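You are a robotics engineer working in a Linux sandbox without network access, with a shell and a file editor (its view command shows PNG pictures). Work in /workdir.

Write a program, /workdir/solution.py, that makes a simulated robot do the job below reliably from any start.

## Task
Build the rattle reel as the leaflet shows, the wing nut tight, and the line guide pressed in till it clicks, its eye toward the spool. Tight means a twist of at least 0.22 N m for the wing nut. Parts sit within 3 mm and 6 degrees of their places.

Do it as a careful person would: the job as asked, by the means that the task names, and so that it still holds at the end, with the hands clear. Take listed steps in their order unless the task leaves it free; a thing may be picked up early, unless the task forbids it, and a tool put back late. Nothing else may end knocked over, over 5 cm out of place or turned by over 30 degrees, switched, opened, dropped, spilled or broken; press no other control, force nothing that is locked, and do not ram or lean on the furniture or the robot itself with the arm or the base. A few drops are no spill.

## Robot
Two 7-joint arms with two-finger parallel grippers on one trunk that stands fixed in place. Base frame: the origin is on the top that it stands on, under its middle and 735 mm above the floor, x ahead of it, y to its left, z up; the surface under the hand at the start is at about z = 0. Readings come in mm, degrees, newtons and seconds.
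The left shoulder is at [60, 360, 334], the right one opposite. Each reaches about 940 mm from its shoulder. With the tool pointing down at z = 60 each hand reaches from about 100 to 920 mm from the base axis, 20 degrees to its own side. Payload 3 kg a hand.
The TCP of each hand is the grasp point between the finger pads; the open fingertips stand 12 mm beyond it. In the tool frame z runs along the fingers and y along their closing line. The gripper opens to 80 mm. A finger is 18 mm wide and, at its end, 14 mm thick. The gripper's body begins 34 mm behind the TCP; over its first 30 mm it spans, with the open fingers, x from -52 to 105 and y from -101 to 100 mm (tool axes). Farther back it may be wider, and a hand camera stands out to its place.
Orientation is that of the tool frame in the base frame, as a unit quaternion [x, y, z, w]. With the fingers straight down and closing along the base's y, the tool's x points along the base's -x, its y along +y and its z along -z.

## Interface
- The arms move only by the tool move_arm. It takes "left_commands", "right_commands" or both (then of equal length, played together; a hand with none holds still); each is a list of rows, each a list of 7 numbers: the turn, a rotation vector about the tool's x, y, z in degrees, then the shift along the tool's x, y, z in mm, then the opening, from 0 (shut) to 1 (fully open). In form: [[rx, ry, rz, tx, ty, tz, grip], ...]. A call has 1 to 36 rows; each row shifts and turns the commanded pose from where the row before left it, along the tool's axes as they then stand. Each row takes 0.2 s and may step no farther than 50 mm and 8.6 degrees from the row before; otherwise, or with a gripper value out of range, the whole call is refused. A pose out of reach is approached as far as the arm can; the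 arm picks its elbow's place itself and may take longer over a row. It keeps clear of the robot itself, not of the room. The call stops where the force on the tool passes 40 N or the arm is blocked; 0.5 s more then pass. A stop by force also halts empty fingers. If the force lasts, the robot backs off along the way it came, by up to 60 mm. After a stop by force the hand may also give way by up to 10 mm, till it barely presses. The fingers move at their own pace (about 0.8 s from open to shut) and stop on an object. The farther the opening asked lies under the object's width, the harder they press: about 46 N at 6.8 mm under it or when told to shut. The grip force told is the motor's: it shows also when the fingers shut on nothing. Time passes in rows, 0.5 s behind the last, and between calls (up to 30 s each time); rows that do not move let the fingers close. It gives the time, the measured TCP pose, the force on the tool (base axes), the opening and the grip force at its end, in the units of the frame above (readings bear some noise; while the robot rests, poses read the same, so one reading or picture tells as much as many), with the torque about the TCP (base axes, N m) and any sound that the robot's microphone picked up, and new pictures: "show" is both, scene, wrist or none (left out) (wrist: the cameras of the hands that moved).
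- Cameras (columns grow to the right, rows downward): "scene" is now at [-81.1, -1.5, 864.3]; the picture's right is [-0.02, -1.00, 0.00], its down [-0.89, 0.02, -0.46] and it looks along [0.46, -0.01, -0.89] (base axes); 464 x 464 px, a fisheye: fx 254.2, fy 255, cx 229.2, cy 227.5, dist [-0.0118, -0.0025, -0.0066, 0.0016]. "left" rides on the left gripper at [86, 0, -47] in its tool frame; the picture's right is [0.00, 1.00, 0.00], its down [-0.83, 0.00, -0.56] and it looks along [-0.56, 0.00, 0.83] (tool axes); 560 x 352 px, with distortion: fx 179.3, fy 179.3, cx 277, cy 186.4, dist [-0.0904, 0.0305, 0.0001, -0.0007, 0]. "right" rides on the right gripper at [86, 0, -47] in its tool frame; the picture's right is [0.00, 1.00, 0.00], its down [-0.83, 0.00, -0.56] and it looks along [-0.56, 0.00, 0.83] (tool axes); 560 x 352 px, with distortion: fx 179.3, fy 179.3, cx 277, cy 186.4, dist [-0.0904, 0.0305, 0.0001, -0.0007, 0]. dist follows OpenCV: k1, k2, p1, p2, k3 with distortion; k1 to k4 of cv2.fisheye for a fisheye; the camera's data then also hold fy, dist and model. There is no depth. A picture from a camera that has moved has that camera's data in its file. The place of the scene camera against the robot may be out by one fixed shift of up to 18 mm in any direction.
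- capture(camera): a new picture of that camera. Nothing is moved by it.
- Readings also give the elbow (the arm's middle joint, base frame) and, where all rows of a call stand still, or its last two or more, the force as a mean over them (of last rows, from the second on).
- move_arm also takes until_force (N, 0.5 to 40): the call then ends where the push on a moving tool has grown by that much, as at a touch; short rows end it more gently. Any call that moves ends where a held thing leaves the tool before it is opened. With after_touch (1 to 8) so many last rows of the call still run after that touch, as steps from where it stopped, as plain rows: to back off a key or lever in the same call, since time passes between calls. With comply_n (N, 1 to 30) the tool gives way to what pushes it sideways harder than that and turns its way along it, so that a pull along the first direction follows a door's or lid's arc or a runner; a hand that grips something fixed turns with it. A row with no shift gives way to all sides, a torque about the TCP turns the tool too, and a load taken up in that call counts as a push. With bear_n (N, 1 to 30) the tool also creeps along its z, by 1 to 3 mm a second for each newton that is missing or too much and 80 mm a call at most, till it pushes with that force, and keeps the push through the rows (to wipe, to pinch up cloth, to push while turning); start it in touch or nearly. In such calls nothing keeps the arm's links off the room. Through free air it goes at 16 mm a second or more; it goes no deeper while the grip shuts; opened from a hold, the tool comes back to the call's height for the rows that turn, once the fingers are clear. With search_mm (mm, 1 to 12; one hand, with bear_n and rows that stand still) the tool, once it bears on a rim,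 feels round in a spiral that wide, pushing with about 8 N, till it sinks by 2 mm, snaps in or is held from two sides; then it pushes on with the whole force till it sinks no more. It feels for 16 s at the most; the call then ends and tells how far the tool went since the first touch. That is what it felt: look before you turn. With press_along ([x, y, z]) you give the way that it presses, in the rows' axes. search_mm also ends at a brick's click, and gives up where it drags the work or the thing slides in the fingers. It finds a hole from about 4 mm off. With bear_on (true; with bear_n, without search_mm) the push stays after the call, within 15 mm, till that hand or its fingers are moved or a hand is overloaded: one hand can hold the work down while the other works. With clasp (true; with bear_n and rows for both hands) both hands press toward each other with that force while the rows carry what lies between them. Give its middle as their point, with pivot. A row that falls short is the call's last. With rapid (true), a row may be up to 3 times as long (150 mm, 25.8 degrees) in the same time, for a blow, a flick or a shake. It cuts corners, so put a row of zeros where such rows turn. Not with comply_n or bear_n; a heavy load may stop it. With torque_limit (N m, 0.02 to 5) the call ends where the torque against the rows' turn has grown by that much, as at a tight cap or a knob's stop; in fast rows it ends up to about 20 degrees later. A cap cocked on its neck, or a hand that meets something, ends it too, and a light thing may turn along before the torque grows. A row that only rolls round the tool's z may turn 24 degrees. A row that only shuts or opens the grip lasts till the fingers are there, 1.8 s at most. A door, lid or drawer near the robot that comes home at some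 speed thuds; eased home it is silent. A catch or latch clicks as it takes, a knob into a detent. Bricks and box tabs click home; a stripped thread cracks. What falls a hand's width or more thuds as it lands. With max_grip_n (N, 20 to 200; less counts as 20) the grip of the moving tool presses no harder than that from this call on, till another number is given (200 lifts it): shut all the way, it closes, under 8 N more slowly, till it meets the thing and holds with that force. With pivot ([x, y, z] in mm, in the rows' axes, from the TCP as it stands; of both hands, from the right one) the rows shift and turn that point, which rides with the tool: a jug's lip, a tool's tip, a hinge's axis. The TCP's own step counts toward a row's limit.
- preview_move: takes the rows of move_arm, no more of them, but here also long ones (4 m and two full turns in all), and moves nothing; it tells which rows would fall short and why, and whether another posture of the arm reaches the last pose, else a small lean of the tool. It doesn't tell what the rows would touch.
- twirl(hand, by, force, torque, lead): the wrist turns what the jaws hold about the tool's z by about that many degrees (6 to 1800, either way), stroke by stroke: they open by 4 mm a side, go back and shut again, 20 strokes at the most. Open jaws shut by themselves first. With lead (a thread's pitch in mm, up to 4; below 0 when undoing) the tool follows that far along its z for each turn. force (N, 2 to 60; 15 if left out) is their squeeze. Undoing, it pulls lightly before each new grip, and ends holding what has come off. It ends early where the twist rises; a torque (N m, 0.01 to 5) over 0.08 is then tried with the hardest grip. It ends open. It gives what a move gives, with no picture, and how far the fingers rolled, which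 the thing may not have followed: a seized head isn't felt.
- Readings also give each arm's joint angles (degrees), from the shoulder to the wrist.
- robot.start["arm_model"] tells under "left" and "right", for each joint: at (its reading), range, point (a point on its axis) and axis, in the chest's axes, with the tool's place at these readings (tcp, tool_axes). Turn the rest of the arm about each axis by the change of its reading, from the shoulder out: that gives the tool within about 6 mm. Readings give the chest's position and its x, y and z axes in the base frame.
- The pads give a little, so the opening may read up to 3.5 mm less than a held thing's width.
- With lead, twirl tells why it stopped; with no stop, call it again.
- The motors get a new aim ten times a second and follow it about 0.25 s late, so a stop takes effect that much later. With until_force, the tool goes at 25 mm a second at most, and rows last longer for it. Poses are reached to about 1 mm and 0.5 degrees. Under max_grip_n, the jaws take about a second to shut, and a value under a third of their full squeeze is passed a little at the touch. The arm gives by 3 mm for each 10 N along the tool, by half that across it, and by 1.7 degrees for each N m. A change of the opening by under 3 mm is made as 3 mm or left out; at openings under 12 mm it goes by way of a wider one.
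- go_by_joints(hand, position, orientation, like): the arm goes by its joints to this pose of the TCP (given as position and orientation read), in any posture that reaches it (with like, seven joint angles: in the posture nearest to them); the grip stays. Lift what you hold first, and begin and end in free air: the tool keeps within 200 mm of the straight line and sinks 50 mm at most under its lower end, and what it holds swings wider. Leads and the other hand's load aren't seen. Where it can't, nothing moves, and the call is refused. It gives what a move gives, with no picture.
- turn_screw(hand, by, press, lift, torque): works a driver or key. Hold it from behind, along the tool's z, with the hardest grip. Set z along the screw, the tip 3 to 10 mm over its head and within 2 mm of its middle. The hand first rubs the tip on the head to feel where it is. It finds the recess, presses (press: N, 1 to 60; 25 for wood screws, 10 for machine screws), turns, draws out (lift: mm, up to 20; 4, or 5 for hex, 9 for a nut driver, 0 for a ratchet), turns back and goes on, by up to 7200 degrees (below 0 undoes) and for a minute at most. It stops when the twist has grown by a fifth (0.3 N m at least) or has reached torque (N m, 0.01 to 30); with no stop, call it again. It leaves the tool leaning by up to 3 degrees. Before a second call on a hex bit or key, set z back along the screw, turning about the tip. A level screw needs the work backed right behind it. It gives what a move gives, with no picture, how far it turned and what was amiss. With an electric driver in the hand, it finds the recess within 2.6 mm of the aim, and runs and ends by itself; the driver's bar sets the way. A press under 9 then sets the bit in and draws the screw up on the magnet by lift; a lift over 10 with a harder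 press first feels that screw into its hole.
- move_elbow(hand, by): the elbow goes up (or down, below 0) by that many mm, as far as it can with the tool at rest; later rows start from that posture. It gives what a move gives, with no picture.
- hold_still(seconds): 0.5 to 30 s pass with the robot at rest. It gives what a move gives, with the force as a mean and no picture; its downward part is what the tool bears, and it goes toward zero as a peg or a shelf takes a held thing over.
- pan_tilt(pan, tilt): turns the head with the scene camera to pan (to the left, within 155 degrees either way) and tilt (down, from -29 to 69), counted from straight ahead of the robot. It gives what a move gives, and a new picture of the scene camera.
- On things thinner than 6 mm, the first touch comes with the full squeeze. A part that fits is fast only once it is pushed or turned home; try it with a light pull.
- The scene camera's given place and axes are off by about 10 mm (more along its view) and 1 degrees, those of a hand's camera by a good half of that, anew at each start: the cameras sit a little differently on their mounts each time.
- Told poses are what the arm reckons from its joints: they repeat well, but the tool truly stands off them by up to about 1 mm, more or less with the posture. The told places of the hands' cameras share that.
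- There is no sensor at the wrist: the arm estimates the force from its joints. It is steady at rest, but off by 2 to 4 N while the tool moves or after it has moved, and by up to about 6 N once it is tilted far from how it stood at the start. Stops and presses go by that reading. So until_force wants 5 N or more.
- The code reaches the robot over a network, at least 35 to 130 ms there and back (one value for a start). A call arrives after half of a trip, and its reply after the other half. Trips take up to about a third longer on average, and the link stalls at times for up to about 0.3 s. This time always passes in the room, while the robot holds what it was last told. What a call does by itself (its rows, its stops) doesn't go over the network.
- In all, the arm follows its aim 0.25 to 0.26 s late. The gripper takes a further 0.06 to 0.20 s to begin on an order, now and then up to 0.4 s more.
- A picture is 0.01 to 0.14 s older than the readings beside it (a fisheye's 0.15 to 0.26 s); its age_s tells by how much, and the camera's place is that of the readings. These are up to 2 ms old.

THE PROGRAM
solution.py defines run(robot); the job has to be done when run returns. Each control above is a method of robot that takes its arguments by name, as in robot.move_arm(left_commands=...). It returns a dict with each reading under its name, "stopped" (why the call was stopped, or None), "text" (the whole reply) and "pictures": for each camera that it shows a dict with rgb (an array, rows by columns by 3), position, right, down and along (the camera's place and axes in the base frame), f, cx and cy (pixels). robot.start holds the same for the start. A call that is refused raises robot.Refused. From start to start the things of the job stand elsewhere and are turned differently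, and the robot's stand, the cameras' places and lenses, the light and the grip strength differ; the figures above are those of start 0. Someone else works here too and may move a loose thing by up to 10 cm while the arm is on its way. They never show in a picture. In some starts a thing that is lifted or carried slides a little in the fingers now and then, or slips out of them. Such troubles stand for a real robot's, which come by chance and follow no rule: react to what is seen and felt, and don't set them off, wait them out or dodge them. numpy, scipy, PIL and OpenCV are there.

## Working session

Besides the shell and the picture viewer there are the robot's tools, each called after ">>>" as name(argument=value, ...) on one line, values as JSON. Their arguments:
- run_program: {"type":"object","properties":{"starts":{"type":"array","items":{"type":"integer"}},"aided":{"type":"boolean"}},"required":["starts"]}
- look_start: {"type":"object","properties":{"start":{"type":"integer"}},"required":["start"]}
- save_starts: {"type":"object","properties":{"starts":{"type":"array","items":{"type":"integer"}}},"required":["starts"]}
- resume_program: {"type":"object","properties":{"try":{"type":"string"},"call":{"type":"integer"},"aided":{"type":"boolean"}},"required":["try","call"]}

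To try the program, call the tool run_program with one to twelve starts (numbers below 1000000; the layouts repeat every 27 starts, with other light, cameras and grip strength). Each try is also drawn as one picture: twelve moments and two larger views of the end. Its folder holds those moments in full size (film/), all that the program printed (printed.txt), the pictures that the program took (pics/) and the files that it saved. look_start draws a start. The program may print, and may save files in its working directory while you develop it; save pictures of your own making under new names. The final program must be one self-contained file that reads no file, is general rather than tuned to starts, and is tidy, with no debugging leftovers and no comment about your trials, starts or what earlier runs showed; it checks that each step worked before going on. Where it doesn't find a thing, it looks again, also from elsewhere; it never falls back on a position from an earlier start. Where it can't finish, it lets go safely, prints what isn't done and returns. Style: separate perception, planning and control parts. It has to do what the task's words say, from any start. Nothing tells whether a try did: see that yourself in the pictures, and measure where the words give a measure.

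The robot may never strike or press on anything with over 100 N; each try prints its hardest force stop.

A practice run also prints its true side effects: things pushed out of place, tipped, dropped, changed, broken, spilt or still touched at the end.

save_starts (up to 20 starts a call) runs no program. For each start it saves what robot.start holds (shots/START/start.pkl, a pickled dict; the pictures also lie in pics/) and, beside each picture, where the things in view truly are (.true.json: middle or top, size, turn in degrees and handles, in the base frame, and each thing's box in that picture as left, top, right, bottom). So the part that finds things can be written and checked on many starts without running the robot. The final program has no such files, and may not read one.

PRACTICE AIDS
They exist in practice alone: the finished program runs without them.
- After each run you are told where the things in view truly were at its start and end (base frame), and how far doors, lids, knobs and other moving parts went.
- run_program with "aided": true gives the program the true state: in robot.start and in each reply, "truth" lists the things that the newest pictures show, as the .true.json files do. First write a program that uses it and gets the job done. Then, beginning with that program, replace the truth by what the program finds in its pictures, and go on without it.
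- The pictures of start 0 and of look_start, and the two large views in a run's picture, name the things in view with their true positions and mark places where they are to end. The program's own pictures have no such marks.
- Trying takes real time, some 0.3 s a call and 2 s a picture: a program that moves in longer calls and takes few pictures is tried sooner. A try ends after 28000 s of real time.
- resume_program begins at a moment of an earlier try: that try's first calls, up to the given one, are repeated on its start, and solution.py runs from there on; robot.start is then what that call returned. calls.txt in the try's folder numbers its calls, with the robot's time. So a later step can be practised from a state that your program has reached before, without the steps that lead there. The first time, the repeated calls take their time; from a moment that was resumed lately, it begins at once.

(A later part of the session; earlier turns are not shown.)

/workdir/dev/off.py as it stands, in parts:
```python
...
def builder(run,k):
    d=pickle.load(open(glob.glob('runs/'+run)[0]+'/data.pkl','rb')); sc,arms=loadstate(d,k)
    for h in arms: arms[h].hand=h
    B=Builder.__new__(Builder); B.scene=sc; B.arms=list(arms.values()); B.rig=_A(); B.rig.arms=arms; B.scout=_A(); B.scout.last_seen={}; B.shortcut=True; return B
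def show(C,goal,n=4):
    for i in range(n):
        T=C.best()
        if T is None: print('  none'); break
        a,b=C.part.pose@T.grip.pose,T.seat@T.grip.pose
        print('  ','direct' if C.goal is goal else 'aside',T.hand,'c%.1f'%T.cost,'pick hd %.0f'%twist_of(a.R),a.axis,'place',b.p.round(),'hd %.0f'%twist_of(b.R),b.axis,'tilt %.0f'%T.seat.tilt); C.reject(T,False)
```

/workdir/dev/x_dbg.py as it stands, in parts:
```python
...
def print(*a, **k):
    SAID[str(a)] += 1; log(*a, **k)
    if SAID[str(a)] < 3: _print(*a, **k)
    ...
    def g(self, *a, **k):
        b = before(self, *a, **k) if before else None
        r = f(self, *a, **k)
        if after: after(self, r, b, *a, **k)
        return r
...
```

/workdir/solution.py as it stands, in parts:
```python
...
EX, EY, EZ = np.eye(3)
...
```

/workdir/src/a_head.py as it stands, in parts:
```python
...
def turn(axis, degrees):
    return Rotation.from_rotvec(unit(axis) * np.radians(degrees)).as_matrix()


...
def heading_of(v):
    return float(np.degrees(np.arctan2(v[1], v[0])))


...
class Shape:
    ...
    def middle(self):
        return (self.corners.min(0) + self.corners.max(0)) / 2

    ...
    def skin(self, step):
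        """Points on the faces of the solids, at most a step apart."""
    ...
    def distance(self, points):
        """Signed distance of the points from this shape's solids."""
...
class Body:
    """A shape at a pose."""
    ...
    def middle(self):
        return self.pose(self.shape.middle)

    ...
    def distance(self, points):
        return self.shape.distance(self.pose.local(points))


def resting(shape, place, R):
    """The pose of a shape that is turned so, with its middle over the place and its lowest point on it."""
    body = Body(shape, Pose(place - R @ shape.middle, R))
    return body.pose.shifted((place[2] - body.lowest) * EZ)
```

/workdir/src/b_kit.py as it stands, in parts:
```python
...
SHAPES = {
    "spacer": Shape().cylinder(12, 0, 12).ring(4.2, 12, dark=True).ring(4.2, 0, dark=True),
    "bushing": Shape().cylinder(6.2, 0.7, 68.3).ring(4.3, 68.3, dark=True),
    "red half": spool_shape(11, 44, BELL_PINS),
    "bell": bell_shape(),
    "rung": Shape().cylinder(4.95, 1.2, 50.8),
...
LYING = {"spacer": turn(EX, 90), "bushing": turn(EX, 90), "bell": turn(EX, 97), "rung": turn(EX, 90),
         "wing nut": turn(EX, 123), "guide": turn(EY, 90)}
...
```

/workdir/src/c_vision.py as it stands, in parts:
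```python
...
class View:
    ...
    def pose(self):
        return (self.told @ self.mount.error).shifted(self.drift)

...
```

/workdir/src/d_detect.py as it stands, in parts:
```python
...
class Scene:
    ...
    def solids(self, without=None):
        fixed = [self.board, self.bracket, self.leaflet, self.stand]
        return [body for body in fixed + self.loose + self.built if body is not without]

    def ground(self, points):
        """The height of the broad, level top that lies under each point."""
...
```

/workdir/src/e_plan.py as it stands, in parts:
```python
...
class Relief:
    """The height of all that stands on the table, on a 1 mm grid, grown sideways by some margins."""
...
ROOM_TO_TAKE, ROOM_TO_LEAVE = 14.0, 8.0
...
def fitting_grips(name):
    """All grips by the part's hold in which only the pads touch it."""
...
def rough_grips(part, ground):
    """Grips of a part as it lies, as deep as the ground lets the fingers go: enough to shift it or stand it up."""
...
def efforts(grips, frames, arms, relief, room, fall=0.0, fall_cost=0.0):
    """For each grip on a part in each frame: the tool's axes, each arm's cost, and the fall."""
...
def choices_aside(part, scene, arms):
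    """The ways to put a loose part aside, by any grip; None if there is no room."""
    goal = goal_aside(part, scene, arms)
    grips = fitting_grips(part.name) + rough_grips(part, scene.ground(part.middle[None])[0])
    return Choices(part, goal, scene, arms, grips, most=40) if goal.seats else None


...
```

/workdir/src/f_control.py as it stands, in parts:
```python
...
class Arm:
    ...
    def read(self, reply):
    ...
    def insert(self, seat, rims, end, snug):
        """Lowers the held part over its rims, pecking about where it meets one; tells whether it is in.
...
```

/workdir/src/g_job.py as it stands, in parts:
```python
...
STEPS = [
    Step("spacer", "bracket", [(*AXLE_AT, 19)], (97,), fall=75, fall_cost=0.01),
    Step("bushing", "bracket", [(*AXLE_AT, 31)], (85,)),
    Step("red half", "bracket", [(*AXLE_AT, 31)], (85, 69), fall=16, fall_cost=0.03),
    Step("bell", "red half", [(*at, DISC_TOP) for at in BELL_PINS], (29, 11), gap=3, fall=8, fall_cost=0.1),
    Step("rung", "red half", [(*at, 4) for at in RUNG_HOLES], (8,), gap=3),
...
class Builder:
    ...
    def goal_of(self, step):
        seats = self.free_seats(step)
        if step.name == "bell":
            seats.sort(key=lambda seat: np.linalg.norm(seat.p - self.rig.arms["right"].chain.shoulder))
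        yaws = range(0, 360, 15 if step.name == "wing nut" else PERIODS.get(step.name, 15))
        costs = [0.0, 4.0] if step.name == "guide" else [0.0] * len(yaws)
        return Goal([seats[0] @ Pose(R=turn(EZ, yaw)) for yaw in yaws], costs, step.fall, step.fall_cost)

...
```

```bash
cd /workdir; cat src/d_detect.py
```

```text
# ======================================================================================
# Perception: the board, the cameras' mounts and the parts
# ======================================================================================

FOUND, SURE = 0.3, 0.6


def top_view(view, frame, half, step, z):
    """The picture laid flat on level z of the frame: (colours, which cells are in view)."""
    xs, ys = np.meshgrid(np.arange(-half[0], half[0] + 1, step), np.arange(-half[1], half[1] + 1, step))
    pixels, inside = view.project(frame(np.c_[xs.ravel(), ys.ravel(), np.full(xs.size, z)]))
    return view.colours(pixels).reshape(*xs.shape, 3), inside.reshape(xs.shape)


def find_board(view):
    """The blue parts board in the head's picture, to about 2 cm, or None."""
    step, middle = 5.0, np.array([350.0, 0.0, 0.0])
    xs, ys = np.meshgrid(np.arange(-310, 311, step), np.arange(-170, 171, step))
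    on_board = (np.abs(xs) < BOARD_HALF[0]) & (np.abs(ys) < BOARD_HALF[1])
    cells = np.c_[xs.ravel(), ys.ravel(), np.full(xs.size, BOARD_TOP + 3)]
    wood = (BOARD.distance(cells) < 1) | (BRACKET.distance(BRACKET_ON_BOARD.local(cells)) < 1)
    pattern = np.where(on_board & ~wood.reshape(xs.shape), 1.0, -1.0).astype(np.float32)
    best = (-1.0, None)
    for yaw in range(0, 180, 2):
        frame = upright(middle, yaw)
        colours, inside = top_view(view, frame, (750, 750), step, BOARD_TOP)
        blueness = np.log((colours[:, :, 2].clip(0) + 8) / (colours[:, :, 0].clip(0) + 8))
        blue = (np.clip(blueness / 0.15, 0, 1) * inside).astype(np.float32)
        for flip in (0, 180):
            scores = cv2.matchTemplate(blue, pattern[::-1, ::-1] if flip else pattern, cv2.TM_CCORR)
            _, score, _, corner = cv2.minMaxLoc(scores / (pattern > 0).sum())
            if score > best[0]:
                best = (score, upright(frame([corner[0] * step - 440, corner[1] * step - 580, 0]), yaw + flip))
    return best[1] if best[0] > 0.35 else None


def seat_camera_on_fingers(views):
    """A first, rough correction of a hand camera's place from where it sees the fingers."""
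    view = views[0]
    for reach, step, blur in ((16, 1.6, 2.0), (2, 0.5, 1.0)):
        shifts = grid(reach, step, np.eye(3))
        score = sum(scan([v], Body(finger_marks(v.opening), v.tool), shifts @ v.pose.R.T, blur=blur,
                         on_gripper=True) for v in views)
        view.mount.error = view.mount.error @ Pose(-shifts[score.argmax()])


def calibrate(views, board, bracket):
    """Fixes a hand camera's mount and the places of board and bracket; gives the share matched."""
    seat_camera_on_fingers(views)
    for view in views:
        seen = board.at(board.pose)
        for reach, step, blur in ((51, 3.0, 2.5), (4, 1.0, 1.0)):
            shifts = grid(reach, step)
            score = scan([view], seen, shifts, blur=blur)
            score += scan([view], bracket.at(seen.pose @ BRACKET_ON_BOARD), shifts, blur=blur)
            seen.pose = seen.pose.shifted(shifts[score.argmax()])
        view.drift = board.pose.p - seen.pose.p
    offset = np.median([view.drift for view in views], axis=0)
    board.pose = board.pose.shifted(-offset)
    for view in views:
        view.drift = np.zeros(3)
    loose = (5, 5, 2, 0, 0, 2)
    fit(views, [(board, loose)], reaches=(9, 7, 6, 5, 4, 3), mount=(3, 3, 3, 1, 1, 1), drift=0.1)
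    bracket.pose = board.pose @ BRACKET_ON_BOARD
    return fit(views, [(board, loose), (bracket, loose)], reaches=(3, 2.5, 2, 1.5, 1.5),
               mount=(3, 3, 3, 1, 1, 1), drift=0.2)


def locate_leaflet(views, scene):
    shifts = grid(48, 3.0, scene.board.pose.R.T[:2])
    tries = [scene.leaflet.at(scene.leaflet.pose.turned(turn(EZ, yaw))) for yaw in range(-6, 7)]
    scores = np.array([scan(views, body, shifts, [scene.board], blur=1.5) for body in tries])
    best, shift = np.unravel_index(scores.argmax(), scores.shape)
    if scores.max() > 0.4:
        scene.leaflet.pose = tries[best].pose.shifted(shifts[shift])
        fit(views, [(scene.leaflet, (5, 5, 0, 1, 0, 2), scene.leaflet.pose)], [scene.board])


def learn_board_colour(views, scene):
    points = scene.board.pose(grid(130, 13, (2 * EX, EY)) + (BOARD_TOP + 1) * EZ)
    tones = [view.colours(view.project(points[view.sees(points, scene.solids())])[0], view.tones) for view in views]
    views[0].mount.board_colour = np.median(np.vstack(tones), axis=0)


def overlap(views, body, others):
    """How much of the body's outline has its colour, and how well outline and patch cover each other, 0 to 1."""
    common = inner = either = 0.0
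    for view in views:
        pixels, inside = view.project(body.pose(body.shape.corners))
        if inside.mean() > 0.5:
            low, high = pixels.min(0), pixels.max(0)
            ticks = [np.linspace(a - 0.3 * (b - a), b + 0.3 * (b - a), 40) for a, b in zip(low, high)]
            pixels = np.stack(np.meshgrid(*ticks), -1).reshape(-1, 2)
            rays, depth = view.rays(pixels), np.linalg.norm(body.middle - view.eye)
            depths = np.minimum(depth, (body.lowest + 3 - view.eye[2]) / np.minimum(rays[:, 2], -1e-3))
            seen = view.sees(view.eye + rays * depths[:, None], others, 1.0)
            covered = body.hides(view.eye, view.eye + 2 * depth * rays[seen])
            like = view.colours(pixels[seen], view.likeness(body.name))[:, 0].clip(0, 1)
            common += (like * covered).sum()
            inner += covered.sum()
            either += np.maximum(like, covered).sum() + 0.1 * (~seen).sum()
    return common / max(inner, 40.0), common / max(either, 100.0)


def in_sight(view, body, others):
    """Whether the view has a fair share of the body's edges."""
    bare = visible_edges(view, body, on_gripper=True)[0]
    return len(visible_edges(view, body, others)[0]) > max(0.4 * len(bare), 20)


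def settle(views, body, others, sigmas, reach=0.0):
    """Lays the body on its picture from up to reach mm off; gives how well it agrees there, 0 to 1."""
    if reach:
        shifts = grid(reach, reach / 5)
        body.pose = body.pose.shifted(shifts[scan(views, body, shifts, others).argmax()])
    share = fit(views, [(body, sigmas, Pose(body.middle))], others, reaches=(4, 3, 2, 1.5))
    coloured, covered = overlap(views, body, others)
    if body.name in RODS:
        edges = [scan([view], body, grid(0.5, 0.5), others).max() for view in views if in_sight(view, body, others)]
        edges += [0.25] * (len(edges) < min(max(len(views), 1), 2))
        return float((0.8 * (np.mean(edges) + min(edges)) - 0.15) * min(6 * coloured, 1))
    return float(np.sqrt(share * covered))


def nearest_views(views, point, others):
    seeing = [view for view in views if view.sees(point[None], others)[0]]
    return sorted(seeing, key=lambda view: np.linalg.norm(view.eye - point))[:3]


def colour_peaks(views, name, scene, frame, half, most):
    """Places within the area round the frame where the part's colour stands on the table in all views."""
    step, shape = 3.0, SHAPES[name]
    xs, ys = np.meshgrid(np.arange(-half[0], half[0] + 1, step), np.arange(-half[1], half[1] + 1, step))
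    points = frame(np.c_[xs.ravel(), ys.ravel(), np.zeros(xs.size)])
    size = np.ptp(shape.corners, axis=0)
    points[:, 2] = scene.ground(points) + min(size.min() / 2, 8.0)
    total, count = np.zeros(xs.size), np.zeros(xs.size)
    for view in views:
        seen = view.sees(points, scene.solids(), 1.0)
        seen[seen] = view.sees(points[seen], [scene.stand, scene.leaflet, Body(MASTS, Pose())], 6.0)
        total[seen] += view.colours(view.project(points[seen])[0], view.likeness(name))[:, 0]
        count += seen
    colour = (total / (count + 0.3)).reshape(xs.shape)
    blur = np.median(size) / 4 / step
    merit = cv2.GaussianBlur(colour, (0, 0), blur) - cv2.GaussianBlur(colour, (0, 0), 4 * blur)
    peaks = np.flatnonzero((merit >= cv2.dilate(merit, np.ones((int(4 * blur) | 3,) * 2))) & (merit > 0.1))
    return points[peaks[np.argsort(-merit.ravel()[peaks])][:most]]


def edge_peaks(views, name, scene, frame, half, most):
    """Places within the area round the frame where the edges of a rod show, standing or lying."""
    shape, others, tile, found = SHAPES[name], scene.solids(), 32, []
    turns = [np.eye(3), *(turn(EZ, yaw) @ LYING[name] for yaw in range(0, 180, 12))]
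    for x, y in itertools.product(*(np.arange(-reach, reach + 1, tile) for reach in half)):
        place, shifts = frame([x, y, 0]), grid(tile / 2, 2.0)
        levels = scene.ground(place + shifts)
        place[2], shifts[:, 2] = levels.max(), levels - levels.max()
        seeing = nearest_views(views, place + 8 * EZ, others)
        if len(seeing) >= min(len(views), 2):
            for R in turns:
                scores = scan(seeing, Body(shape, resting(shape, place, R)), shifts, most=50)
                found.append((scores.max(), place + shifts[scores.argmax()]))
    places = []
    for _, place in sorted(found, key=lambda item: -item[0]):
        if len(places) < most and all(np.linalg.norm(place - other) > 15 for other in places):
            places.append(place)
    return places


def stances(name, place, scene):
    """The ways in which the part may rest with its middle over the place: lists of poses, with sigmas."""
    shape = SHAPES[name]
    foot = shape.corners[shape.corners[:, 2] < 1.5] * [1, 1, 0]
    level = np.median(scene.ground(place + 0.4 * foot))
    slope = np.linalg.lstsq(np.c_[foot[:, :2], np.ones(len(foot))], scene.ground(place + foot), rcond=None)[0]
    place = np.array([*place[:2], level])
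    spins = [turn(EZ, yaw) for yaw in range(0, PERIODS.get(name, 1), 6 if "half" in name else 12)]
    yield [resting(shape, place, R) for R in spins], (3, 3, 0.5, 0.7, 0.7, 6)
    if "half" in name and 0.03 < np.hypot(*slope[:2]) < 0.4:
        tipped = turn_between(EZ, unit([-slope[0], -slope[1], 1]))
        yield [Pose([*resting(shape, place, tipped).p[:2], slope[2] + 1], tipped @ R) for R in spins], (4, 4, 3, 5, 5, 6)
    if name == "wing nut" and any(body.distance(place + 3 * EZ + grid(20, 2)).min() < 0 for body in scene.solids()):
        yield [resting(shape, place, turn(EZ, yaw) @ turn(EY, 20)) for yaw in range(0, 360, 15)], (3, 3, 2, 8, 8, 8)
    if name in RODS:
        yield [resting(shape, place, turn(EZ, yaw) @ LYING[name]) for yaw in range(0, 180, 8)], (3, 3, 1.5, 4, 4, 10)
        yield [Pose(place + (tilt / 10 - 4) * EZ, turn(EZ, yaw) @ turn(EX, tilt)) for tilt in (10, 20, 34, 48, 62, 76)
               for yaw in range(0, 360, 20 if tilt < 30 else 10)], (3, 3, 3, 6, 6, 6)
    elif name in LYING:
        yield [resting(shape, place, turn(EZ, yaw) @ LYING[name]) for yaw in range(0, 360, 15)], (3, 3, 0.5, 1, 1, 10)


def can_rest(rod, scene):
    """Whether a rod can stay so: it cuts through nothing, and if it leans, it has a rest or stands in a hole."""
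    axis = rod.pose(np.outer(np.linspace(0.1, 1.9, 19), rod.shape.middle))
    axis = axis[np.argsort(axis[:, 2])]
    gaps = np.min([body.distance(axis) for body in scene.solids()], 0)
    in_hole = rod.lowest < scene.ground(axis[:1])[0] - 2
    propped = in_hole or gaps[6:].min() < 10 or not 8 < rod.pose.tilt < 80
    return propped and gaps[4 * in_hole:].min() > 1.0 and scene.stand.distance(axis).min() > 20


def recognise(views, name, place, scene):
    """The likeliest pose of such a part at about this place: (agreement, body)."""
    others, found = scene.solids(), []
    views = nearest_views(views, np.array([*place[:2], scene.ground(place[None])[0] + 10]), others)
    shifts = grid(*((12, 2.0) if "half" in name else (9, 1.5) if name in RODS else (6, 1.2)))
    for poses, sigmas in stances(name, place, scene):
        bodies = [Body(SHAPES[name], pose, name) for pose in poses]
        scores = np.array([sum((scan([view], body, shifts, others, most=150) for view in views), np.zeros(len(shifts)))
                           for body in bodies])
        for k in np.argsort(-scores.max(1))[:3]:
            bodies[k].pose = bodies[k].pose.shifted(shifts[scores[k].argmax()])
            agreement = settle(views, bodies[k], others, sigmas)
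            found.append((agreement * (name not in RODS or can_rest(bodies[k], scene)), bodies[k]))
    return max(found, key=lambda item: item[0])


def refit_held(view, held, grip, others, margin):
    """Finds how a part sits in the fingers now; it counts as slid where that matches better by the margin."""
    def pinch(body):
        across = view.tool.R[:, 1]
        return Pose(body.pose(grip.pinch), np.c_[unit(np.cross(across, -body.pose.axis)), across, -body.pose.axis])

    def refit(body):
        spin = 2.0 * (body.name in PERIODS)
        return fit([view], [(body, (0.5, 0.3, 1.0, 0.5, 2.0, spin), pinch(body))], others), body

    if held.name in ("red half", "cream half", "guide"):
        yaws = np.arange(-28, 29, 2) * (1.5 if held.name == "guide" else 1.0)
        turned = [held.at(held.pose @ Pose(R=turn(EZ, yaw))) for yaw in yaws]
        scores = np.array([scan([view], body, grid(1, 1), others, most=600).max() for body in turned])
        held.pose = turned[(scores - 0.002 * np.abs(yaws)).argmax()].pose
    frame, tips = pinch(held), np.arange(-42, 43, 3)
    share, best = refit(held.at(held.pose))
    if share < SURE:
        shifts = grid(10, 1.0, (0.7 * frame.R[:, 0], frame.R[:, 2]))
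        tries = [held.at(held.pose.turned(turn(frame.R[:, 1], tip), frame.p)) for tip in tips]
        scores = np.array([scan([view], body, shifts, others) for body in tries])
        scores -= 0.004 * np.linalg.norm(shifts, axis=1) + 0.002 * np.abs(tips)[:, None]
        slid = [refit(tries[k].at(tries[k].pose.shifted(shifts[scores[k].argmax()]))) for k in np.argsort(-scores.max(1))[:3]]
        share, best = max([(share + margin, best), *slid], key=lambda item: item[0])
    held.pose = best.pose
    return share


class Scene:
    """What the robot knows to stand on the table."""

    AREA = (400, 300)

    def __init__(self, board_pose):
        self.board = Body(BOARD, board_pose, "board")
        self.bracket = Body(BRACKET, board_pose @ BRACKET_ON_BOARD, "bracket")
        self.leaflet = Body(LEAFLET, board_pose @ LEAFLET_BEHIND_BOARD, "leaflet")
        self.stand = Body(STAND, Pose(), "stand")
        self.loose, self.built, self.empty_spots = [], [], []

    @property
    def axle(self):
        return self.bracket.pose([*AXLE_AT, 0])

    def solids(self, without=None):
        fixed = [self.board, self.bracket, self.leaflet, self.stand]
        return [body for body in fixed + self.loose + self.built if body is not without]

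    def ground(self, points):
        """The height of the broad, level top that lies under each point."""
        heights = np.zeros(len(points))
        for body in [self.board, self.bracket, *(b for b in self.built if "half" in b.name)]:
            for frame, *size in body.shape.boxes + body.shape.cylinders:
                q = np.abs((body.pose @ frame).local(points))[:, :2]
                if len(size) == 2:
                    on = (np.hypot(*q.T) < size[0]) & (size[0] > 20)
                else:
                    on = (q < size[0][:2]).all(1) & (size[0][:2].min() > 10)
                heights[on] = np.maximum(heights[on], body.pose(frame.p)[2] + np.atleast_1d(size[-1])[-1])
        return heights

    def register(self, view, focus, held):
        """Shifts the view till the fixed things, above all near the focus, lie on their pictures.

        The bracket has some play on the board: a look at it follows that, with all that it carries.
        """
        before = self.bracket.pose
        play = np.array([0.5, 0.5, 0, 0, 0, 0.25]) * (np.linalg.norm((focus - before.p)[:2]) < 75)
        fit([view], [(self.board, np.zeros(6)), (self.bracket, play)], self.solids() + held,
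            reaches=(3, 2, 1.5, 1.5), drift=0.5, focus=focus)
        for body in self.built:
            body.pose = self.bracket.pose @ before.inverse() @ body.pose

    def fitted(self, name):
        return next(body for body in [self.bracket, *self.built] if body.name == name)

    def refit_spool(self, views, held=(), focus=None):
        """Follows the red half, which has some play and can turn on its bushing, with all that it carries."""
        red = self.fitted("red half")
        rungs = [body for body in self.built if body.name == "rung"]
        spool = Body(spool_shape(11, 44, BELL_PINS, [red.pose.local(rung.pose.p)[:2] for rung in rungs]), red.pose)
        others = [body for body in self.solids(red) if body not in rungs]
        fit(views, [(spool, (0.3, 0.3, 0.2, 0, 0, 3))], [*others, *held], focus=focus)
        change = spool.pose @ red.pose.inverse()
        for body in self.built[self.built.index(red):]:
            body.pose = change @ body.pose

    def follow_down(self, view, half, seat):
        """Finds a half that was let go on its way to the seat: it may have sunk, and turned a little."""
        shifts = np.outer(np.arange(-1.0, half.pose.p[2] - seat.p[2] + 4), EZ)
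        tries = [half.at(upright(seat.p, seat.yaw + spin)) for spin in range(-28, 29, 2)]
        scores = np.array([scan([view], body, shifts, self.solids(), most=600) for body in tries])
        best, shift = np.unravel_index(scores.argmax(), scores.shape)
        half.pose = tries[best].pose.shifted(shifts[shift])
        fit([view], [(half, (0.3, 0.3, 1.0, 0.5, 0.5, 2))], self.solids())

    def refit_nut(self, view, height):
        """Follows the wing nut, which has been turned down to about this height."""
        nut = self.fitted("wing nut")
        tries = [nut.at(upright([*nut.pose.p[:2], height], yaw)) for yaw in range(0, 180, 4)]
        nut.pose = max(tries, key=lambda body: scan([view], body, grid(1, 1), self.solids(nut)).max()).pose
        fit([view], [(nut, (0.3, 0.3, 1.0, 0, 0, 3))], self.solids(nut))

    def stance_of(self, views, rung):
        """A fitted rung as the views show it: upright, or leaning in its hole."""
        others, pivot = self.solids(rung), rung.pose([0, 0, 4])
        tries = [rung.at(rung.pose)] + [rung.at(rung.pose.turned(turn(toward(way), lean), pivot))
                                        for lean in (8, 13) for way in range(0, 360, 15)]
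        scores = np.array([scan(views, body, grid(1, 1), others).max() for body in tries])
        tries = [tries[k] for k in {0, *np.argsort(-scores)[:2]}]
        shares = [fit(views, [(body, (0.5, 0.5, 0.5, 2, 2, 0), Pose(pivot))], others) for body in tries]
        self.shares = shares
        return max(zip(shares, tries), key=lambda item: item[0] - 0.1 * (item[1].pose.tilt > 5))

    def candidates(self, views, name, count, near=None, reach=130, least=FOUND):
        """What looks like a part of this name, anywhere or near a place: (agreement, body), the likeliest first."""
        frame, half = (self.board.pose, self.AREA) if near is None else (Pose(near), (reach, reach))
        places = list(colour_peaks(views, name, self, frame, half, count + 3))
        if name in RODS:
            views = [apart_from(view, self.solids()) for view in views]
            places += edge_peaks(views, name, self, frame, half, count + 3)
        found = [recognise(views, name, place, self) for place in places]
        for at in HOLDERS.get(name, ()):
            body = Body(SHAPES[name], self.board.pose @ Pose(at), name)
            seeing = nearest_views(views, body.middle + 8 * EZ, self.solids())
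            found.append((settle(seeing, body, self.solids(), (1, 1, 0.5, 0.7, 0.7, 3)) + 0.1, body))
        self.found, taken = found, []
        for agreement, body in sorted(found, key=lambda item: -item[0]):
            doubted = any(np.linalg.norm(body.middle - spot) < 10 for spot in self.empty_spots)
            apart = all(np.linalg.norm(body.middle - other.middle) > 12 for other in self.loose + [b for _, b in taken])
            if agreement > (SURE if doubted else least) and apart:
                taken.append((agreement, body))
                if body.pose.tilt < 3.5:
                    body.pose = body.pose.turned(turn_between(body.pose.axis, EZ), body.middle)
        return taken[:count]

    def search(self, views, name, count=1, **where):
        """Takes the likeliest candidates into the scene as loose parts, and gives them."""
        parts = [body for _, body in self.candidates(views, name, count, **where)]
        self.loose += parts
        return parts

    def confirm(self, view, part):
        """Refits a loose part to a near view, or looks for it round about; tells whether it is still there."""
        spin = 4 if part.name in PERIODS or part.pose.tilt > 45 else 0
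        tip = 2.0 if 3 < part.pose.tilt < 45 else 0.2
        tries = {reach: part.at(part.pose) for reach in (0.0, 4.0)}
        scores = {reach: settle([view], body, self.solids(part), (3, 3, tip / 2, tip, tip, spin), reach)
                  for reach, body in tries.items()}
        reach = max(scores, key=lambda reach: scores[reach] - 0.015 * reach)
        self.agreement = agreement = scores[reach]
        if agreement < SURE:
            self.loose.remove(part)
            if self.search([view], part.name, near=part.middle, least=max(FOUND, agreement + 0.1)) or agreement < FOUND:
                self.empty_spots.append(part.middle)
                return False
            self.loose.append(part)
        part.pose = tries[reach].pose
        return True

    def shows(self, view, part):
        """Whether the view shows the fitted part in its place."""
        seen, others = part.at(part.pose), self.solids(part)
        self.count = len(visible_edges(view, part, others)[0])
        self.seen = seen
        self.share = share = fit([view], [(seen, (0.5, 0.5, 1.0, 1, 1, 3 * (part.name in PERIODS)))], others)
        coloured = overlap([view], seen, others)[0]
        return (in_sight(view, part, others) and coloured > 0.1 and share + 0.2 * coloured > 0.56
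                and np.linalg.norm(seen.middle - part.middle) < 3.0)

    def hanging(self, views, part):
        """The part where it hangs over its place, if the views show it there."""
        shifts = np.outer(np.arange(4.0, 100.0), EZ)
        seen = part.at(part.pose.shifted(shifts[scan(views, part, shifts, self.solids(part)).argmax()]))
        agreement = settle(views, seen, self.solids(part), (1, 1, 2, 3, 3, 3 * (part.name in PERIODS)))
        return seen if agreement > SURE and seen.middle[2] > part.middle[2] + 3.0 else None
```

```bash
cd /workdir; cat dev/off.py dev/x_dbg.py dev/x_drop.py dev/rec.py dev/resume.py dev/t.py; cat src/c_vision.py | head -120
```

```text
import sys,time; sys.path.insert(0,'dev')
from tools import *
from tools import _A
def builder(run,k):
    d=pickle.load(open(glob.glob('runs/'+run)[0]+'/data.pkl','rb')); sc,arms=loadstate(d,k)
    for h in arms: arms[h].hand=h
    B=Builder.__new__(Builder); B.scene=sc; B.arms=list(arms.values()); B.rig=_A(); B.rig.arms=arms; B.scout=_A(); B.scout.last_seen={}; B.shortcut=True; return B
def show(C,goal,n=4):
    for i in range(n):
        T=C.best()
        if T is None: print('  none'); break
        a,b=C.part.pose@T.grip.pose,T.seat@T.grip.pose
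        print('  ','direct' if C.goal is goal else 'aside',T.hand,'c%.1f'%T.cost,'pick hd %.0f'%twist_of(a.R),a.axis,'place',b.p.round(),'hd %.0f'%twist_of(b.R),b.axis,'tilt %.0f'%T.seat.tilt); C.reject(T,False)


# ---- development driver
import traceback, base64, zlib
np.set_printoptions(precision=1, suppress=True, linewidth=170)
VIEWS = []; LOG = open('log.txt', 'w'); _print = print
def log(*a, **k): _print(*a, file=LOG, flush=True, **k)
SAID = Counter()
def print(*a, **k):
    SAID[str(a)] += 1; log(*a, **k)
    if SAID[str(a)] < 3: _print(*a, **k)
def truth_near(robot, name, p):
    c = [t for t in (robot.truth or []) if NAMES.get(t['name']) == name and np.linalg.norm(np.array(t['centre']) - p) < 25]
    return min(c, key=lambda t: np.linalg.norm(np.array(t['centre']) - p)) if c else None
def hook(cls, name, after=None, before=None):
    f = getattr(cls, name)
    def g(self, *a, **k):
        b = before(self, *a, **k) if before else None
        r = f(self, *a, **k)
        if after: after(self, r, b, *a, **k)
        return r
    setattr(cls, name, g)
def _look(arm, v, b): VIEWS.append((v, pack(v, hand=arm.hand, n=arm.robot.n, truth=arm.robot.truth, held=None if arm.held is None else (arm.held.name, arm.held.pose.p, arm.held.pose.R))))
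def _flush():
    for i, x in enumerate(VIEWS):
        if isinstance(x, tuple): x[1]['drift'] = x[0].drift; x[1]['mount'] = (x[0].mount.error.p, x[0].mount.error.R); x[1]['board_colour'] = x[0].mount.board_colour; VIEWS[i] = x[1]
hook(Arm, 'look', _look)
def _fetch(B, T, p0, C, headroom):
    if T is None: log(' no transfer'); return
    arm = B.rig.arms[T.hand]; part = C.part
    log(' take%s %s c%.1f lean %d hd %.0f>%.0f fall %.0f agr %.2f moved' % ('' if headroom != 40 else ' ASIDE tilt %.0f>%.0f' % (part.pose.tilt, T.seat.tilt), T.hand[0], T.cost, np.degrees(np.arcsin(-arm.pose.R[2, 0])), twist_of(arm.pose.R), twist_of((T.seat @ T.grip.pose).R), T.fall, B.scene.agreement), part.pose.p - p0, 'w %.1f/%.0f' % (arm.width, T.grip.width))
hook(Builder, 'fetch', _fetch, lambda B, C, *a: C.part.pose.p)
def _align(B, end, h0, arm, step, seat, margin):
    log(' held %.2f end %.1f d' % (B.held_share, end), arm.held.pose(arm.grip.pinch) - h0(arm.grip.pinch), Rotation.from_matrix(arm.held.pose.R @ h0.R.T).as_rotvec(degrees=True), 'off', arm.offset, ('yaw %.1f' % B.scene.fitted('red half').pose.yaw if step.carrier != 'bracket' else ''))
hook(Builder, 'align', _align, lambda B, arm, *a: arm.held.pose)
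def _lower(arm, short, b, place, rims=(), end=0):
    if arm.reply['stopped']: log('  touch', 'holding' if arm.held else 'empty', arm.pose.p - place.p, 'F', arm.force)
hook(Arm, 'lower', _lower)
_so = Arm.set_opening
def _set(arm, o, **k):
    _so(arm, o, **k)
    if o == 0: arm.closed = arm.width
Arm.set_opening = _set
hook(Arm, 'take', lambda arm, r, b, part, grip: r or log('  missed', arm.hand, getattr(arm, 'closed', None), grip.width, grip.pose.local(grip.pinch), grip.pinch, arm.pose.axis))
def _shows(sc, r, b, view, part):
    t = truth_near(ROBOT, part.name, part.middle)
    log(' seen %s %.2f n%d' % (r, sc.share, sc.count), sc.seen.pose.p - part.pose.p, 'true', t and (np.array(t['centre']) - part.middle, t['yaw'], t['tilt']))
hook(Scene, 'shows', _shows)
def _search(sc, r, b, views, name, *a, **k): log(' search', name, len(views), [(round(q, 2), x.middle.round(), round(x.pose.tilt)) for q, x in r])
hook(Scene, 'candidates', _search)
hook(Arm, 'unwind', lambda arm, r, b, g: print('  UNWIND', arm.hand, r))
def state(B):
    P = lambda q: (q.p, q.R)
    return dict(fixed=[P(b.pose) for b in (B.scene.board, B.scene.bracket, B.scene.leaflet)], loose=[(b.name, P(b.pose)) for b in B.scene.loose], built=[(b.name, P(b.pose)) for b in B.scene.built],
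                arms={h: (P(a.mount.error), a.mount.board_colour, a.offset, a.parked, a.opening) for h, a in B.rig.arms.items()}, model={k: MODEL[k] for k in ('arm_model', 'chest position', 'chest axes')})
def restore(robot, S):
    robot.start = {**robot.start, **S['model']}
    B = Builder(robot, Pose(*S['fixed'][0])); sc = B.scene; sc.bracket.pose = Pose(*S['fixed'][1]); sc.leaflet.pose = Pose(*S['fixed'][2])
    sc.loose, sc.built = ([Body(SHAPES[n], Pose(*p), n) for n, p in S[k]] for k in ('loose', 'built'))
    B.tight = S.get('tight', False); B.scout.last_seen = S.get('last_seen', {})
    for h, (e, c, o, pk, op) in S['arms'].items():
        a = B.rig.arms[h]; a.mount.error = Pose(*e); a.mount.board_colour = c; a.correct(o); a.parked = pk; a.opening = op
    return B
STATES = {}
def _attempt(B, action, *a):
    if len(B.scene.built) >= globals().get('LAST', 99): raise Stuck('LAST')
    _flush(); k = len(B.scene.built); st = (ROBOT.n, dict(state(B), tight=B.tight, last_seen=dict(B.scout.last_seen))); STATES.setdefault(k, st); STATES['c%d' % ROBOT.n] = st
    log(k, action.__name__, getattr(a[0], 'name', '') if a else '', 'call', ROBOT.n, 't %.0f' % ROBOT.last['time'], 'short', ROBOT.short)
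hook(Builder, 'attempt', None, _attempt)
hook(Arm, 'screw_down', lambda arm, r, b, *a: print('  screwed', r[0], round(r[1]), arm.torque[2]))
hook(Arm, 'stroke', lambda arm, r, b, **k: log('  stroke', r[0], round(r[1]), arm.pose.p, arm.force, arm.torque[2], arm.width, arm.joints[[2, 6]]))
hook(Scene, 'stance_of', lambda sc, r, b, v, rung: log('  stance %.2f %.0f' % (r[0], r[1].pose.tilt), len(v)))
_mv = Arm.move
def _move(arm, poses, *a, **k):
    r = _mv(arm, poses, *a, **k)
    if k.get('until_force', 0) > 8: log('  press', k['until_force'], arm.pose.p, arm.clicked)
    elif not r and 'until_force' not in k: print('  STOP', arm.robot.n, arm.pose.p, (arm.reply['stopped'] or 'reach')[:90])
    return r
Arm.move = _move
def run(robot):
    global MODEL, ROBOT
    ROBOT = robot = Rec(robot); B = None
    try:
        if 'RESUME' in globals():
            first, S = pickle.loads(zlib.decompress(base64.b64decode(RESUME))); B = restore(robot, S); MODEL = robot.start; robot.n = BASE
            experiment(B) if 'experiment' in globals() else B.assemble()
        else:
            MODEL = robot.start; B = Builder(robot, locate_board(robot)); B.build()
        B.withdraw(); print('END call', robot.n, 't %.0f' % robot.last['time'], 'short', robot.short, len(B.undone()))
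    except Exception:
        print('FAIL at', B and len(B.scene.built), 'call', robot.n, traceback.format_exc()[-120:].replace('\n', ' ')); log(traceback.format_exc()); log(robot.last['text'][:500])
    _flush(); pickle.dump(dict(views=VIEWS, states=STATES, previews=robot.previews), open('data.pkl', 'wb'))

# ---- development: forced drops
_rng = np.random.default_rng(globals().get('SEED', 0)); _left = Counter(DROPS)
_drive = Rig.drive
def _drop_drive(rig, arm, goal, then, floor):
    if arm.held is None or _left[arm.held.name] <= 0 or getattr(rig, 'no_drop', False): return _drive(rig, arm, goal, then, floor)
    for way in rig.ways(arm, arm.aim, arm.joints, goal, arm.cloud(), floor):
        if arm.can_follow(way):
            _left[arm.held.name] -= 1; rig.no_drop = True
            rows = arm.rows_through(way); k = int(_rng.integers(0, min(len(rows), 30))); rows = rows[:k + 2]
            for r, _ in rows[k:]: r[6] = (arm.width + 6) / 80
            arm.send([r for r, _ in rows]); arm.aim = rows[-1][1]; o = arm.opening; arm.set_opening(arm.grip.width + 8); arm.set_opening(0); arm.look()
            name = arm.held.name
            print(' DROP', name, k, arm.pose.p.round(), [(np.round(t['centre']), round(t['tilt'])) for t in arm.robot.truth if NAMES.get(t['name']) == name and not any(np.linalg.norm(b.middle - t['centre']) < 8 for b in rig.scene.loose + rig.scene.built if b.name == name)])
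            return False
    return False
Rig.drive = _drop_drive
hook(Builder, 'fit_part', lambda B, *a: setattr(B.rig, 'no_drop', False))


# ---- development recorder
import pickle, time as _time
NAMES = {"spool spacer": "spacer", "spool bushing": "bushing", "red spool half": "red half", "cream spool half": "cream half", "reel bell": "bell", "spool rung": "rung", "drag washer": "washer", "wing nut": "wing nut", "line guide": "guide"}
class Rec:
    def __init__(s, robot):
        s._r = robot; s.start = robot.start; s.Refused = robot.Refused; s.n = 0; s.truth = robot.start.get("truth"); s.last = robot.start; s.spent = {}; s.previews = []; s.short = 0
    def __getattr__(s, name):
        f = getattr(s._r, name)
        def call(*a, **k):
            t = _time.time(); r = f(*a, **k); s.n += 1
            key = name + ('+pic' if r.get('pictures') else ''); c = s.spent.setdefault(key, [0, 0.]); c[0] += 1; c[1] += _time.time() - t
            if r.get("truth"): s.truth = r["truth"]
            if name == 'preview_move':
                h = list(k)[0][:-9]; s.previews.append((h, s.last[h + '_position'], s.last[h + '_orientation'], s.last[h + '_joint angles'], list(k.values())[0], r['text'])); s.short += 'fall short' in r['text']
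            elif 'time' in r:
                s.last = r
                odd = [l for l in r['text'].split('\n') if l and not l.startswith(('left', 'right', 'time', 'chest', 'head', 'stopped in', 'stops so far'))]
                if odd: log('  ODD', s.n, odd, [q for q in r if not q.startswith(('left', 'right', 'time', 'chest', 'head', 'stopped', 'text', 'truth', 'pictures'))])
                if 'out of reach' in r['text']: print('  REACH', s.n, r['text'][:200].replace('\n', ' | '))
            return r
        return call
def pack(view, **k):
    return dict(jpg=cv2.imencode('.png', view.rgb)[1], focal=view.focal, centre=view.centre, dist=view.dist, tool=(view.tool.p, view.tool.R), opening=view.opening, **k)
import pickle,sys,glob,zlib,base64,os
r=sorted(glob.glob('/workdir/runs/'+sys.argv[1]+'*'))[0]; k=sys.argv[2]; k=int(k) if k.isdigit() else k
n,S=pickle.load(open(r+'/data.pkl','rb'))['states'][k]
open('/workdir/dev/_resume.py','w').write('RESUME=%r\nBASE=%d\n'%(base64.b64encode(zlib.compress(pickle.dumps((k,S)))),n))
os.system('/workdir/dev/build.sh dev/rec.py dev/x_dbg.py dev/_resume.py '+' '.join(sys.argv[3:]))
print(os.path.basename(r),'call',n)
from off import *
rng=np.random.default_rng(0)
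for name,k,places in (('guide',15,[(238,-161,31),(184,-100,12),(380,-330,12)]),('rung',8,[(427,-277,12),(362,-146,12),(594,-388,0)]),('bushing',1,[(379,-125,12),(283,-175,31)])):
  for p in places:
    B=builder('037_start7',k); sc=B.scene; step=[s for s in STEPS if s.name==name][0]
    sc.loose=[b for b in sc.loose if b.name!=name]
    yaw=rng.uniform(0,360); b=Body(SHAPES[name],resting(SHAPES[name],np.array(p,float),turn(EZ,yaw)@LYING[name]),name); sc.loose.append(b)
    goal=B.goal_of(step); t0=time.time(); print(name,p,round(yaw))
    try: show(B.choose(step,goal),goal,1)
    except Mishap as e: print('  ',e)
    print('   %.0fs'%(time.time()-t0))


# ======================================================================================
# Perception: cameras and edge fitting
# ======================================================================================

class Mount:
    """How a camera truly sits on its mount, against its told place (in the camera's axes)."""

    def __init__(self):
        self.error = Pose()
        self.board_colour = np.zeros(3)


class View:
    """One picture with the place that it was taken from."""

    def __init__(self, picture, mount, tool=None, opening=80.0):
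        self.rgb = np.ascontiguousarray(picture["rgb"][:, :, :3])
        self.image = cv2.GaussianBlur(self.rgb.astype(np.float32), (0, 0), 0.6)
        self.focal = np.array([picture["f"], picture.get("fy", picture["f"])], float)
        self.centre = np.array([picture["cx"], picture["cy"]], float)
        self.dist = np.r_[picture.get("dist", []), np.zeros(5)][:5]
        self.fisheye = picture.get("model") == "fisheye"
        axes = np.array([picture["right"], picture["down"], picture["along"]], float).T
        self.told = Pose(picture["position"], Rotation.from_matrix(axes).as_matrix())
        self.mount, self.tool, self.opening = mount, None, opening
        if tool is not None:
            self.tool = Pose(tool.p, self.told.R @ CAMERA_IN_TOOL.R.T)
            self.told = self.tool @ CAMERA_IN_TOOL
        self.drift = np.zeros(3)
        self.fields = {}

    @property
    def pose(self):
        return (self.told @ self.mount.error).shifted(self.drift)

    @property
    def eye(self):
        return self.pose.p

    def gripper(self):
        return [] if self.tool is None else [Body(gripper_shape(self.opening), self.tool.shifted(self.drift))]

    def project(self, points):
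        """Pixels of the points, and which of them fall inside the picture."""
        q = self.pose.local(points)
        k = self.dist
        if self.fisheye:
            side = np.maximum(np.hypot(q[:, 0], q[:, 1]), 1e-9)
            a = np.arctan2(side, q[:, 2])
            scale = a * (1 + k[0] * a ** 2 + k[1] * a ** 4 + k[2] * a ** 6 + k[3] * a ** 8) / side
            flat, ahead = q[:, :2] * scale[:, None], a < 1.05
        else:
            x, y = (q[:, :2] / np.maximum(q[:, 2:], 1e-3)).T
            r2 = x * x + y * y
            scale = 1 + k[0] * r2 + k[1] * r2 ** 2 + k[4] * r2 ** 3
            flat = np.c_[x * scale + 2 * k[2] * x * y + k[3] * (r2 + 2 * x * x),
                         y * scale + k[2] * (r2 + 2 * y * y) + 2 * k[3] * x * y]
            ahead = (q[:, 2] > 5) & (r2 < 3.5)
        pixels = np.clip(flat * self.focal + self.centre, -1e4, 1e4)
        size = np.array(self.rgb.shape[1::-1])
        return pixels, ahead & (pixels > 4).all(1) & (pixels < size - 5).all(1)

    def rays(self, pixels):
        K = np.array([[self.focal[0], 0, self.centre[0]], [0, self.focal[1], self.centre[1]], [0, 0, 1]])
        pixels = np.array(pixels, float).reshape(-1, 1, 2)
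        if self.fisheye:
            flat = cv2.fisheye.undistortPoints(pixels, K, self.dist[:4])
        else:
            flat = cv2.undistortPointsIter(pixels, K, self.dist, None, None, (3, 40, 1e-8))
        return unit(np.c_[flat[:, 0], np.ones(len(flat))]) @ self.pose.R.T

    def on_level(self, pixels, z):
        rays = self.rays(pixels)
        return self.eye + rays * ((z - self.eye[2]) / np.minimum(rays[:, 2], -1e-3))[:, None]

    def colours(self, pixels, image=None):
        """The picture's colours at an array of pixels of any shape."""
        image = self.image if image is None else image
        flat = np.asarray(pixels, np.float32).reshape(-1, 2)
        padded = np.resize(flat, (-(-len(flat) // 1000) * 1000, 2)).reshape(-1, 1000, 2)
        if not len(flat):
            return np.zeros((*np.shape(pixels)[:-1], image[0, 0].size))
        values = cv2.remap(image, padded, None, cv2.INTER_CUBIC, borderMode=cv2.BORDER_REPLICATE)
        return values.reshape(len(padded) * 1000, -1)[:len(flat)].reshape(*np.shape(pixels)[:-1], -1)

    def tones(self):
        red, green, blue = np.log(self.image + 6).transpose(2, 0, 1)
        return np.dstack([red - green, blue - green, green])

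    def likeness(self, name):
        """Per pixel, 0 to 1: how much more it has this thing's colour than the board's or the table's."""
        def fitness(kind, width=1.0):
            usual, shading = COLOURS[kind]
            spread = np.diag([0.04 * width, 0.045 * width, 0.16]) ** 2 + np.outer(shading, shading)
            gap = self.tones - self.mount.board_colour - usual
            return np.exp(-0.5 * (gap @ np.linalg.inv(spread) * gap).sum(2))

        if name not in self.fields:
            own = fitness(name)
            if name == "bushing":
                own += fitness("bushing in the light", 1.5)
            elif name == "bell":
                own += fitness("bell by the red half", 2.5) * cv2.dilate(self.likeness("red half"), np.ones((25, 25)))
            share = (own / (own + fitness("board") + fitness("table") + 0.003)).astype(np.float32)
            self.fields[name] = cv2.medianBlur(share, 5)
        return self.fields[name]

    def sees(self, points, others=(), grow=0.5):
        seen = self.project(points)[1]
        for other in [*others, *self.gripper()]:
            seen[seen] = ~other.hides(self.eye, points[seen], grow)
        return seen


def visible_edges(view, body, others=(), on_gripper=False):
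    """Points of the body's edges in view, with their pixels, normals in the picture and darkness."""
    points, tangents, dark = body.shape.edges(body.pose.local(view.eye))
```

```bash
cd /workdir; cat > dev/t.py <<'EOF'
from off import *
rng=np.random.default_rng(0)
for name,k,places in (('guide',15,[(238,-161,31),(184,-100,12),(380,-330,12)]),('rung',8,[(427,-277,12),(362,-146,12),(594,-388,0)]),('bushing',1,[(379,-125,12),(283,-175,31)])):
  for p in places:
    B=builder('037_start7',k); sc=B.scene; step=[s for s in STEPS if s.name==name][0]
    sc.loose=[b for b in sc.loose if b.name!=name]
    yaw=rng.uniform(0,360); b=Body(SHAPES[name],resting(SHAPES[name],np.array(p,float),turn(EZ,yaw)@LYING[name]),name); sc.loose.append(b)
    goal=B.goal_of(step); t0=time.time(); print(name,p,round(yaw), 'axis hd', round(heading_of(b.pose.axis)), 'ground',sc.ground(b.middle[None]), 'gap', min(o.distance(b.pose(b.shape.skin(3))).min() for o in sc.solids(b)))
    rg=rough_grips(b,sc.ground(b.middle[None])[0]); print('  rough',len(rg), 'min cost',min([g.cost for g in rg],default=None))
    relief=Relief(sc.solids(b))
    for nm,gs in (('fit',fitting_grips(name)),('rough',rg)):
        if not gs: continue
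        ax,c,_=efforts(gs,[b.pose],B.arms,relief,ROOM_TO_TAKE); c=c[:,:,0]+[g.cost for g in gs]
        print('  ',nm,'finite',np.isfinite(c).sum(1),'min',c.min(1))
    C=choices_aside(b,sc,B.arms); 
    if C: show(C,goal,2)
EOF
python3 -c "import sys;sys.path.insert(0,'dev');exec(open('dev/t.py').read())"
```

```text
guide (238, -161, 31) 229 axis hd -131 ground [31.47] gap -0.47425005375398044
  rough 110 min cost 3.3327754448264124
   fit finite [0 0] min [inf inf]
   rough finite [0 0] min [inf inf]
  none
guide (184, -100, 12) 97 axis hd 97 ground [12.] gap -3.552713678800501e-15
  rough 132 min cost 2.8666666666666627
   fit finite [4 4] min [8.66 5.25]
   rough finite [81 42] min [2.97 5.83]
   aside right c8.6 pick hd -83 [ 0.05 -0.4  -0.91] place [ 384. -368.   44.] hd -90 [ 0.    0.91 -0.41] tilt 0
   aside left c9.5 pick hd -83 [ 0.05 -0.4  -0.91] place [222.  63.  44.] hd -90 [ 0.    0.91 -0.41] tilt 0
guide (380, -330, 12) 15 axis hd 15 ground [12.] gap -3.552713678800501e-15
  rough 132 min cost 2.866666666666663
   fit finite [0 2] min [ inf 5.33]
   rough finite [0 2] min [ inf 6.74]
   aside right c6.8 pick hd 15 [-0.71 -0.19 -0.68] place [227.   8.  47.] hd 120 [-0.34  0.59 -0.73] tilt 0
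   aside right c11.3 pick hd 15 [-0.66 -0.17 -0.73] place [ 370. -382.   46.] hd 90 [ 0.    0.73 -0.68] tilt 0
rung (427, -277, 12) 6 axis hd -84 ground [12.] gap -3.552713678800501e-15
  rough 152 min cost 4.2816666666666485
   fit finite [0 0] min [inf inf]
   rough finite [10 11] min [6.27 6.25]
   aside left c17.3 pick hd -84 [ 0.  0. -1.] place [ 383. -341.   25.] hd -30 [ 0.  0. -1.] tilt 90
   aside right c18.1 pick hd 96 [ 0.  0. -1.] place [282.  17.  25.] hd 60 [ 0.  0. -1.] tilt 90
rung (362, -146, 12) 293 axis hd -157 ground [12.] gap -3.552713678800501e-15
  rough 152 min cost 4.2816666666666485
   fit finite [0 0] min [inf inf]
   rough finite [10 10] min [8.65 8.94]
   aside left c19.7 pick hd -157 [ 0.  0. -1.] place [ 368. -332.   25.] hd -30 [-0. -0. -1.] tilt 90
   aside left c20.4 pick hd 23 [-0.32 -0.13 -0.94] place [ 388. -344.   28.] hd 150 [ 0.3  -0.17 -0.94] tilt 90
rung (594, -388, 0) 329 axis hd -121 ground [0.] gap 58.34149682950709
  rough 152 min cost 4.281666666666643
   fit finite [0 0] min [inf inf]
   rough finite [ 0 92] min [ inf 4.35]
   aside right c11.3 pick hd 59 [ 0.27  0.44 -0.86] place [ 387. -332.   47.] hd 30 [-0.74 -0.43 -0.52] tilt 0
   aside right c17.8 pick hd 59 [ 0.  0. -1.] place [281.  15.  25.] hd 60 [ 0.  0. -1.] tilt 90
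bushing (379, -125, 12) 218 axis hd 128 ground [12.] gap -1.6019003394460594
  rough 280 min cost 2.2399999999999913
   fit finite [0 0] min [inf inf]
   rough finite [83 70] min [4.37 4.42]
   aside left c15.7 pick hd -52 [ 0.  0. -1.] place [ 155. -141.   25.] hd -30 [ 0.  0. -1.] tilt 90
   aside right c16.1 pick hd 128 [ 0.  0. -1.] place [297. -23.  25.] hd 60 [ 0.  0. -1.] tilt 90
bushing (283, -175, 31) 263 axis hd 173 ground [31.47] gap -0.45307391039532874
  rough 232 min cost 2.7693421186602656
   fit finite [0 0] min [inf inf]
   rough finite [75  0] min [3.42  inf]
   aside left c14.5 pick hd -7 [ 0.  0. -1.] place [283. -19.  26.] hd -0 [ 0.  0. -1.] tilt 90
   aside left c14.8 pick hd 173 [ 0.  0. -1.] place [300. -35.  26.] hd -90 [ 0.  0. -1.] tilt 90
```

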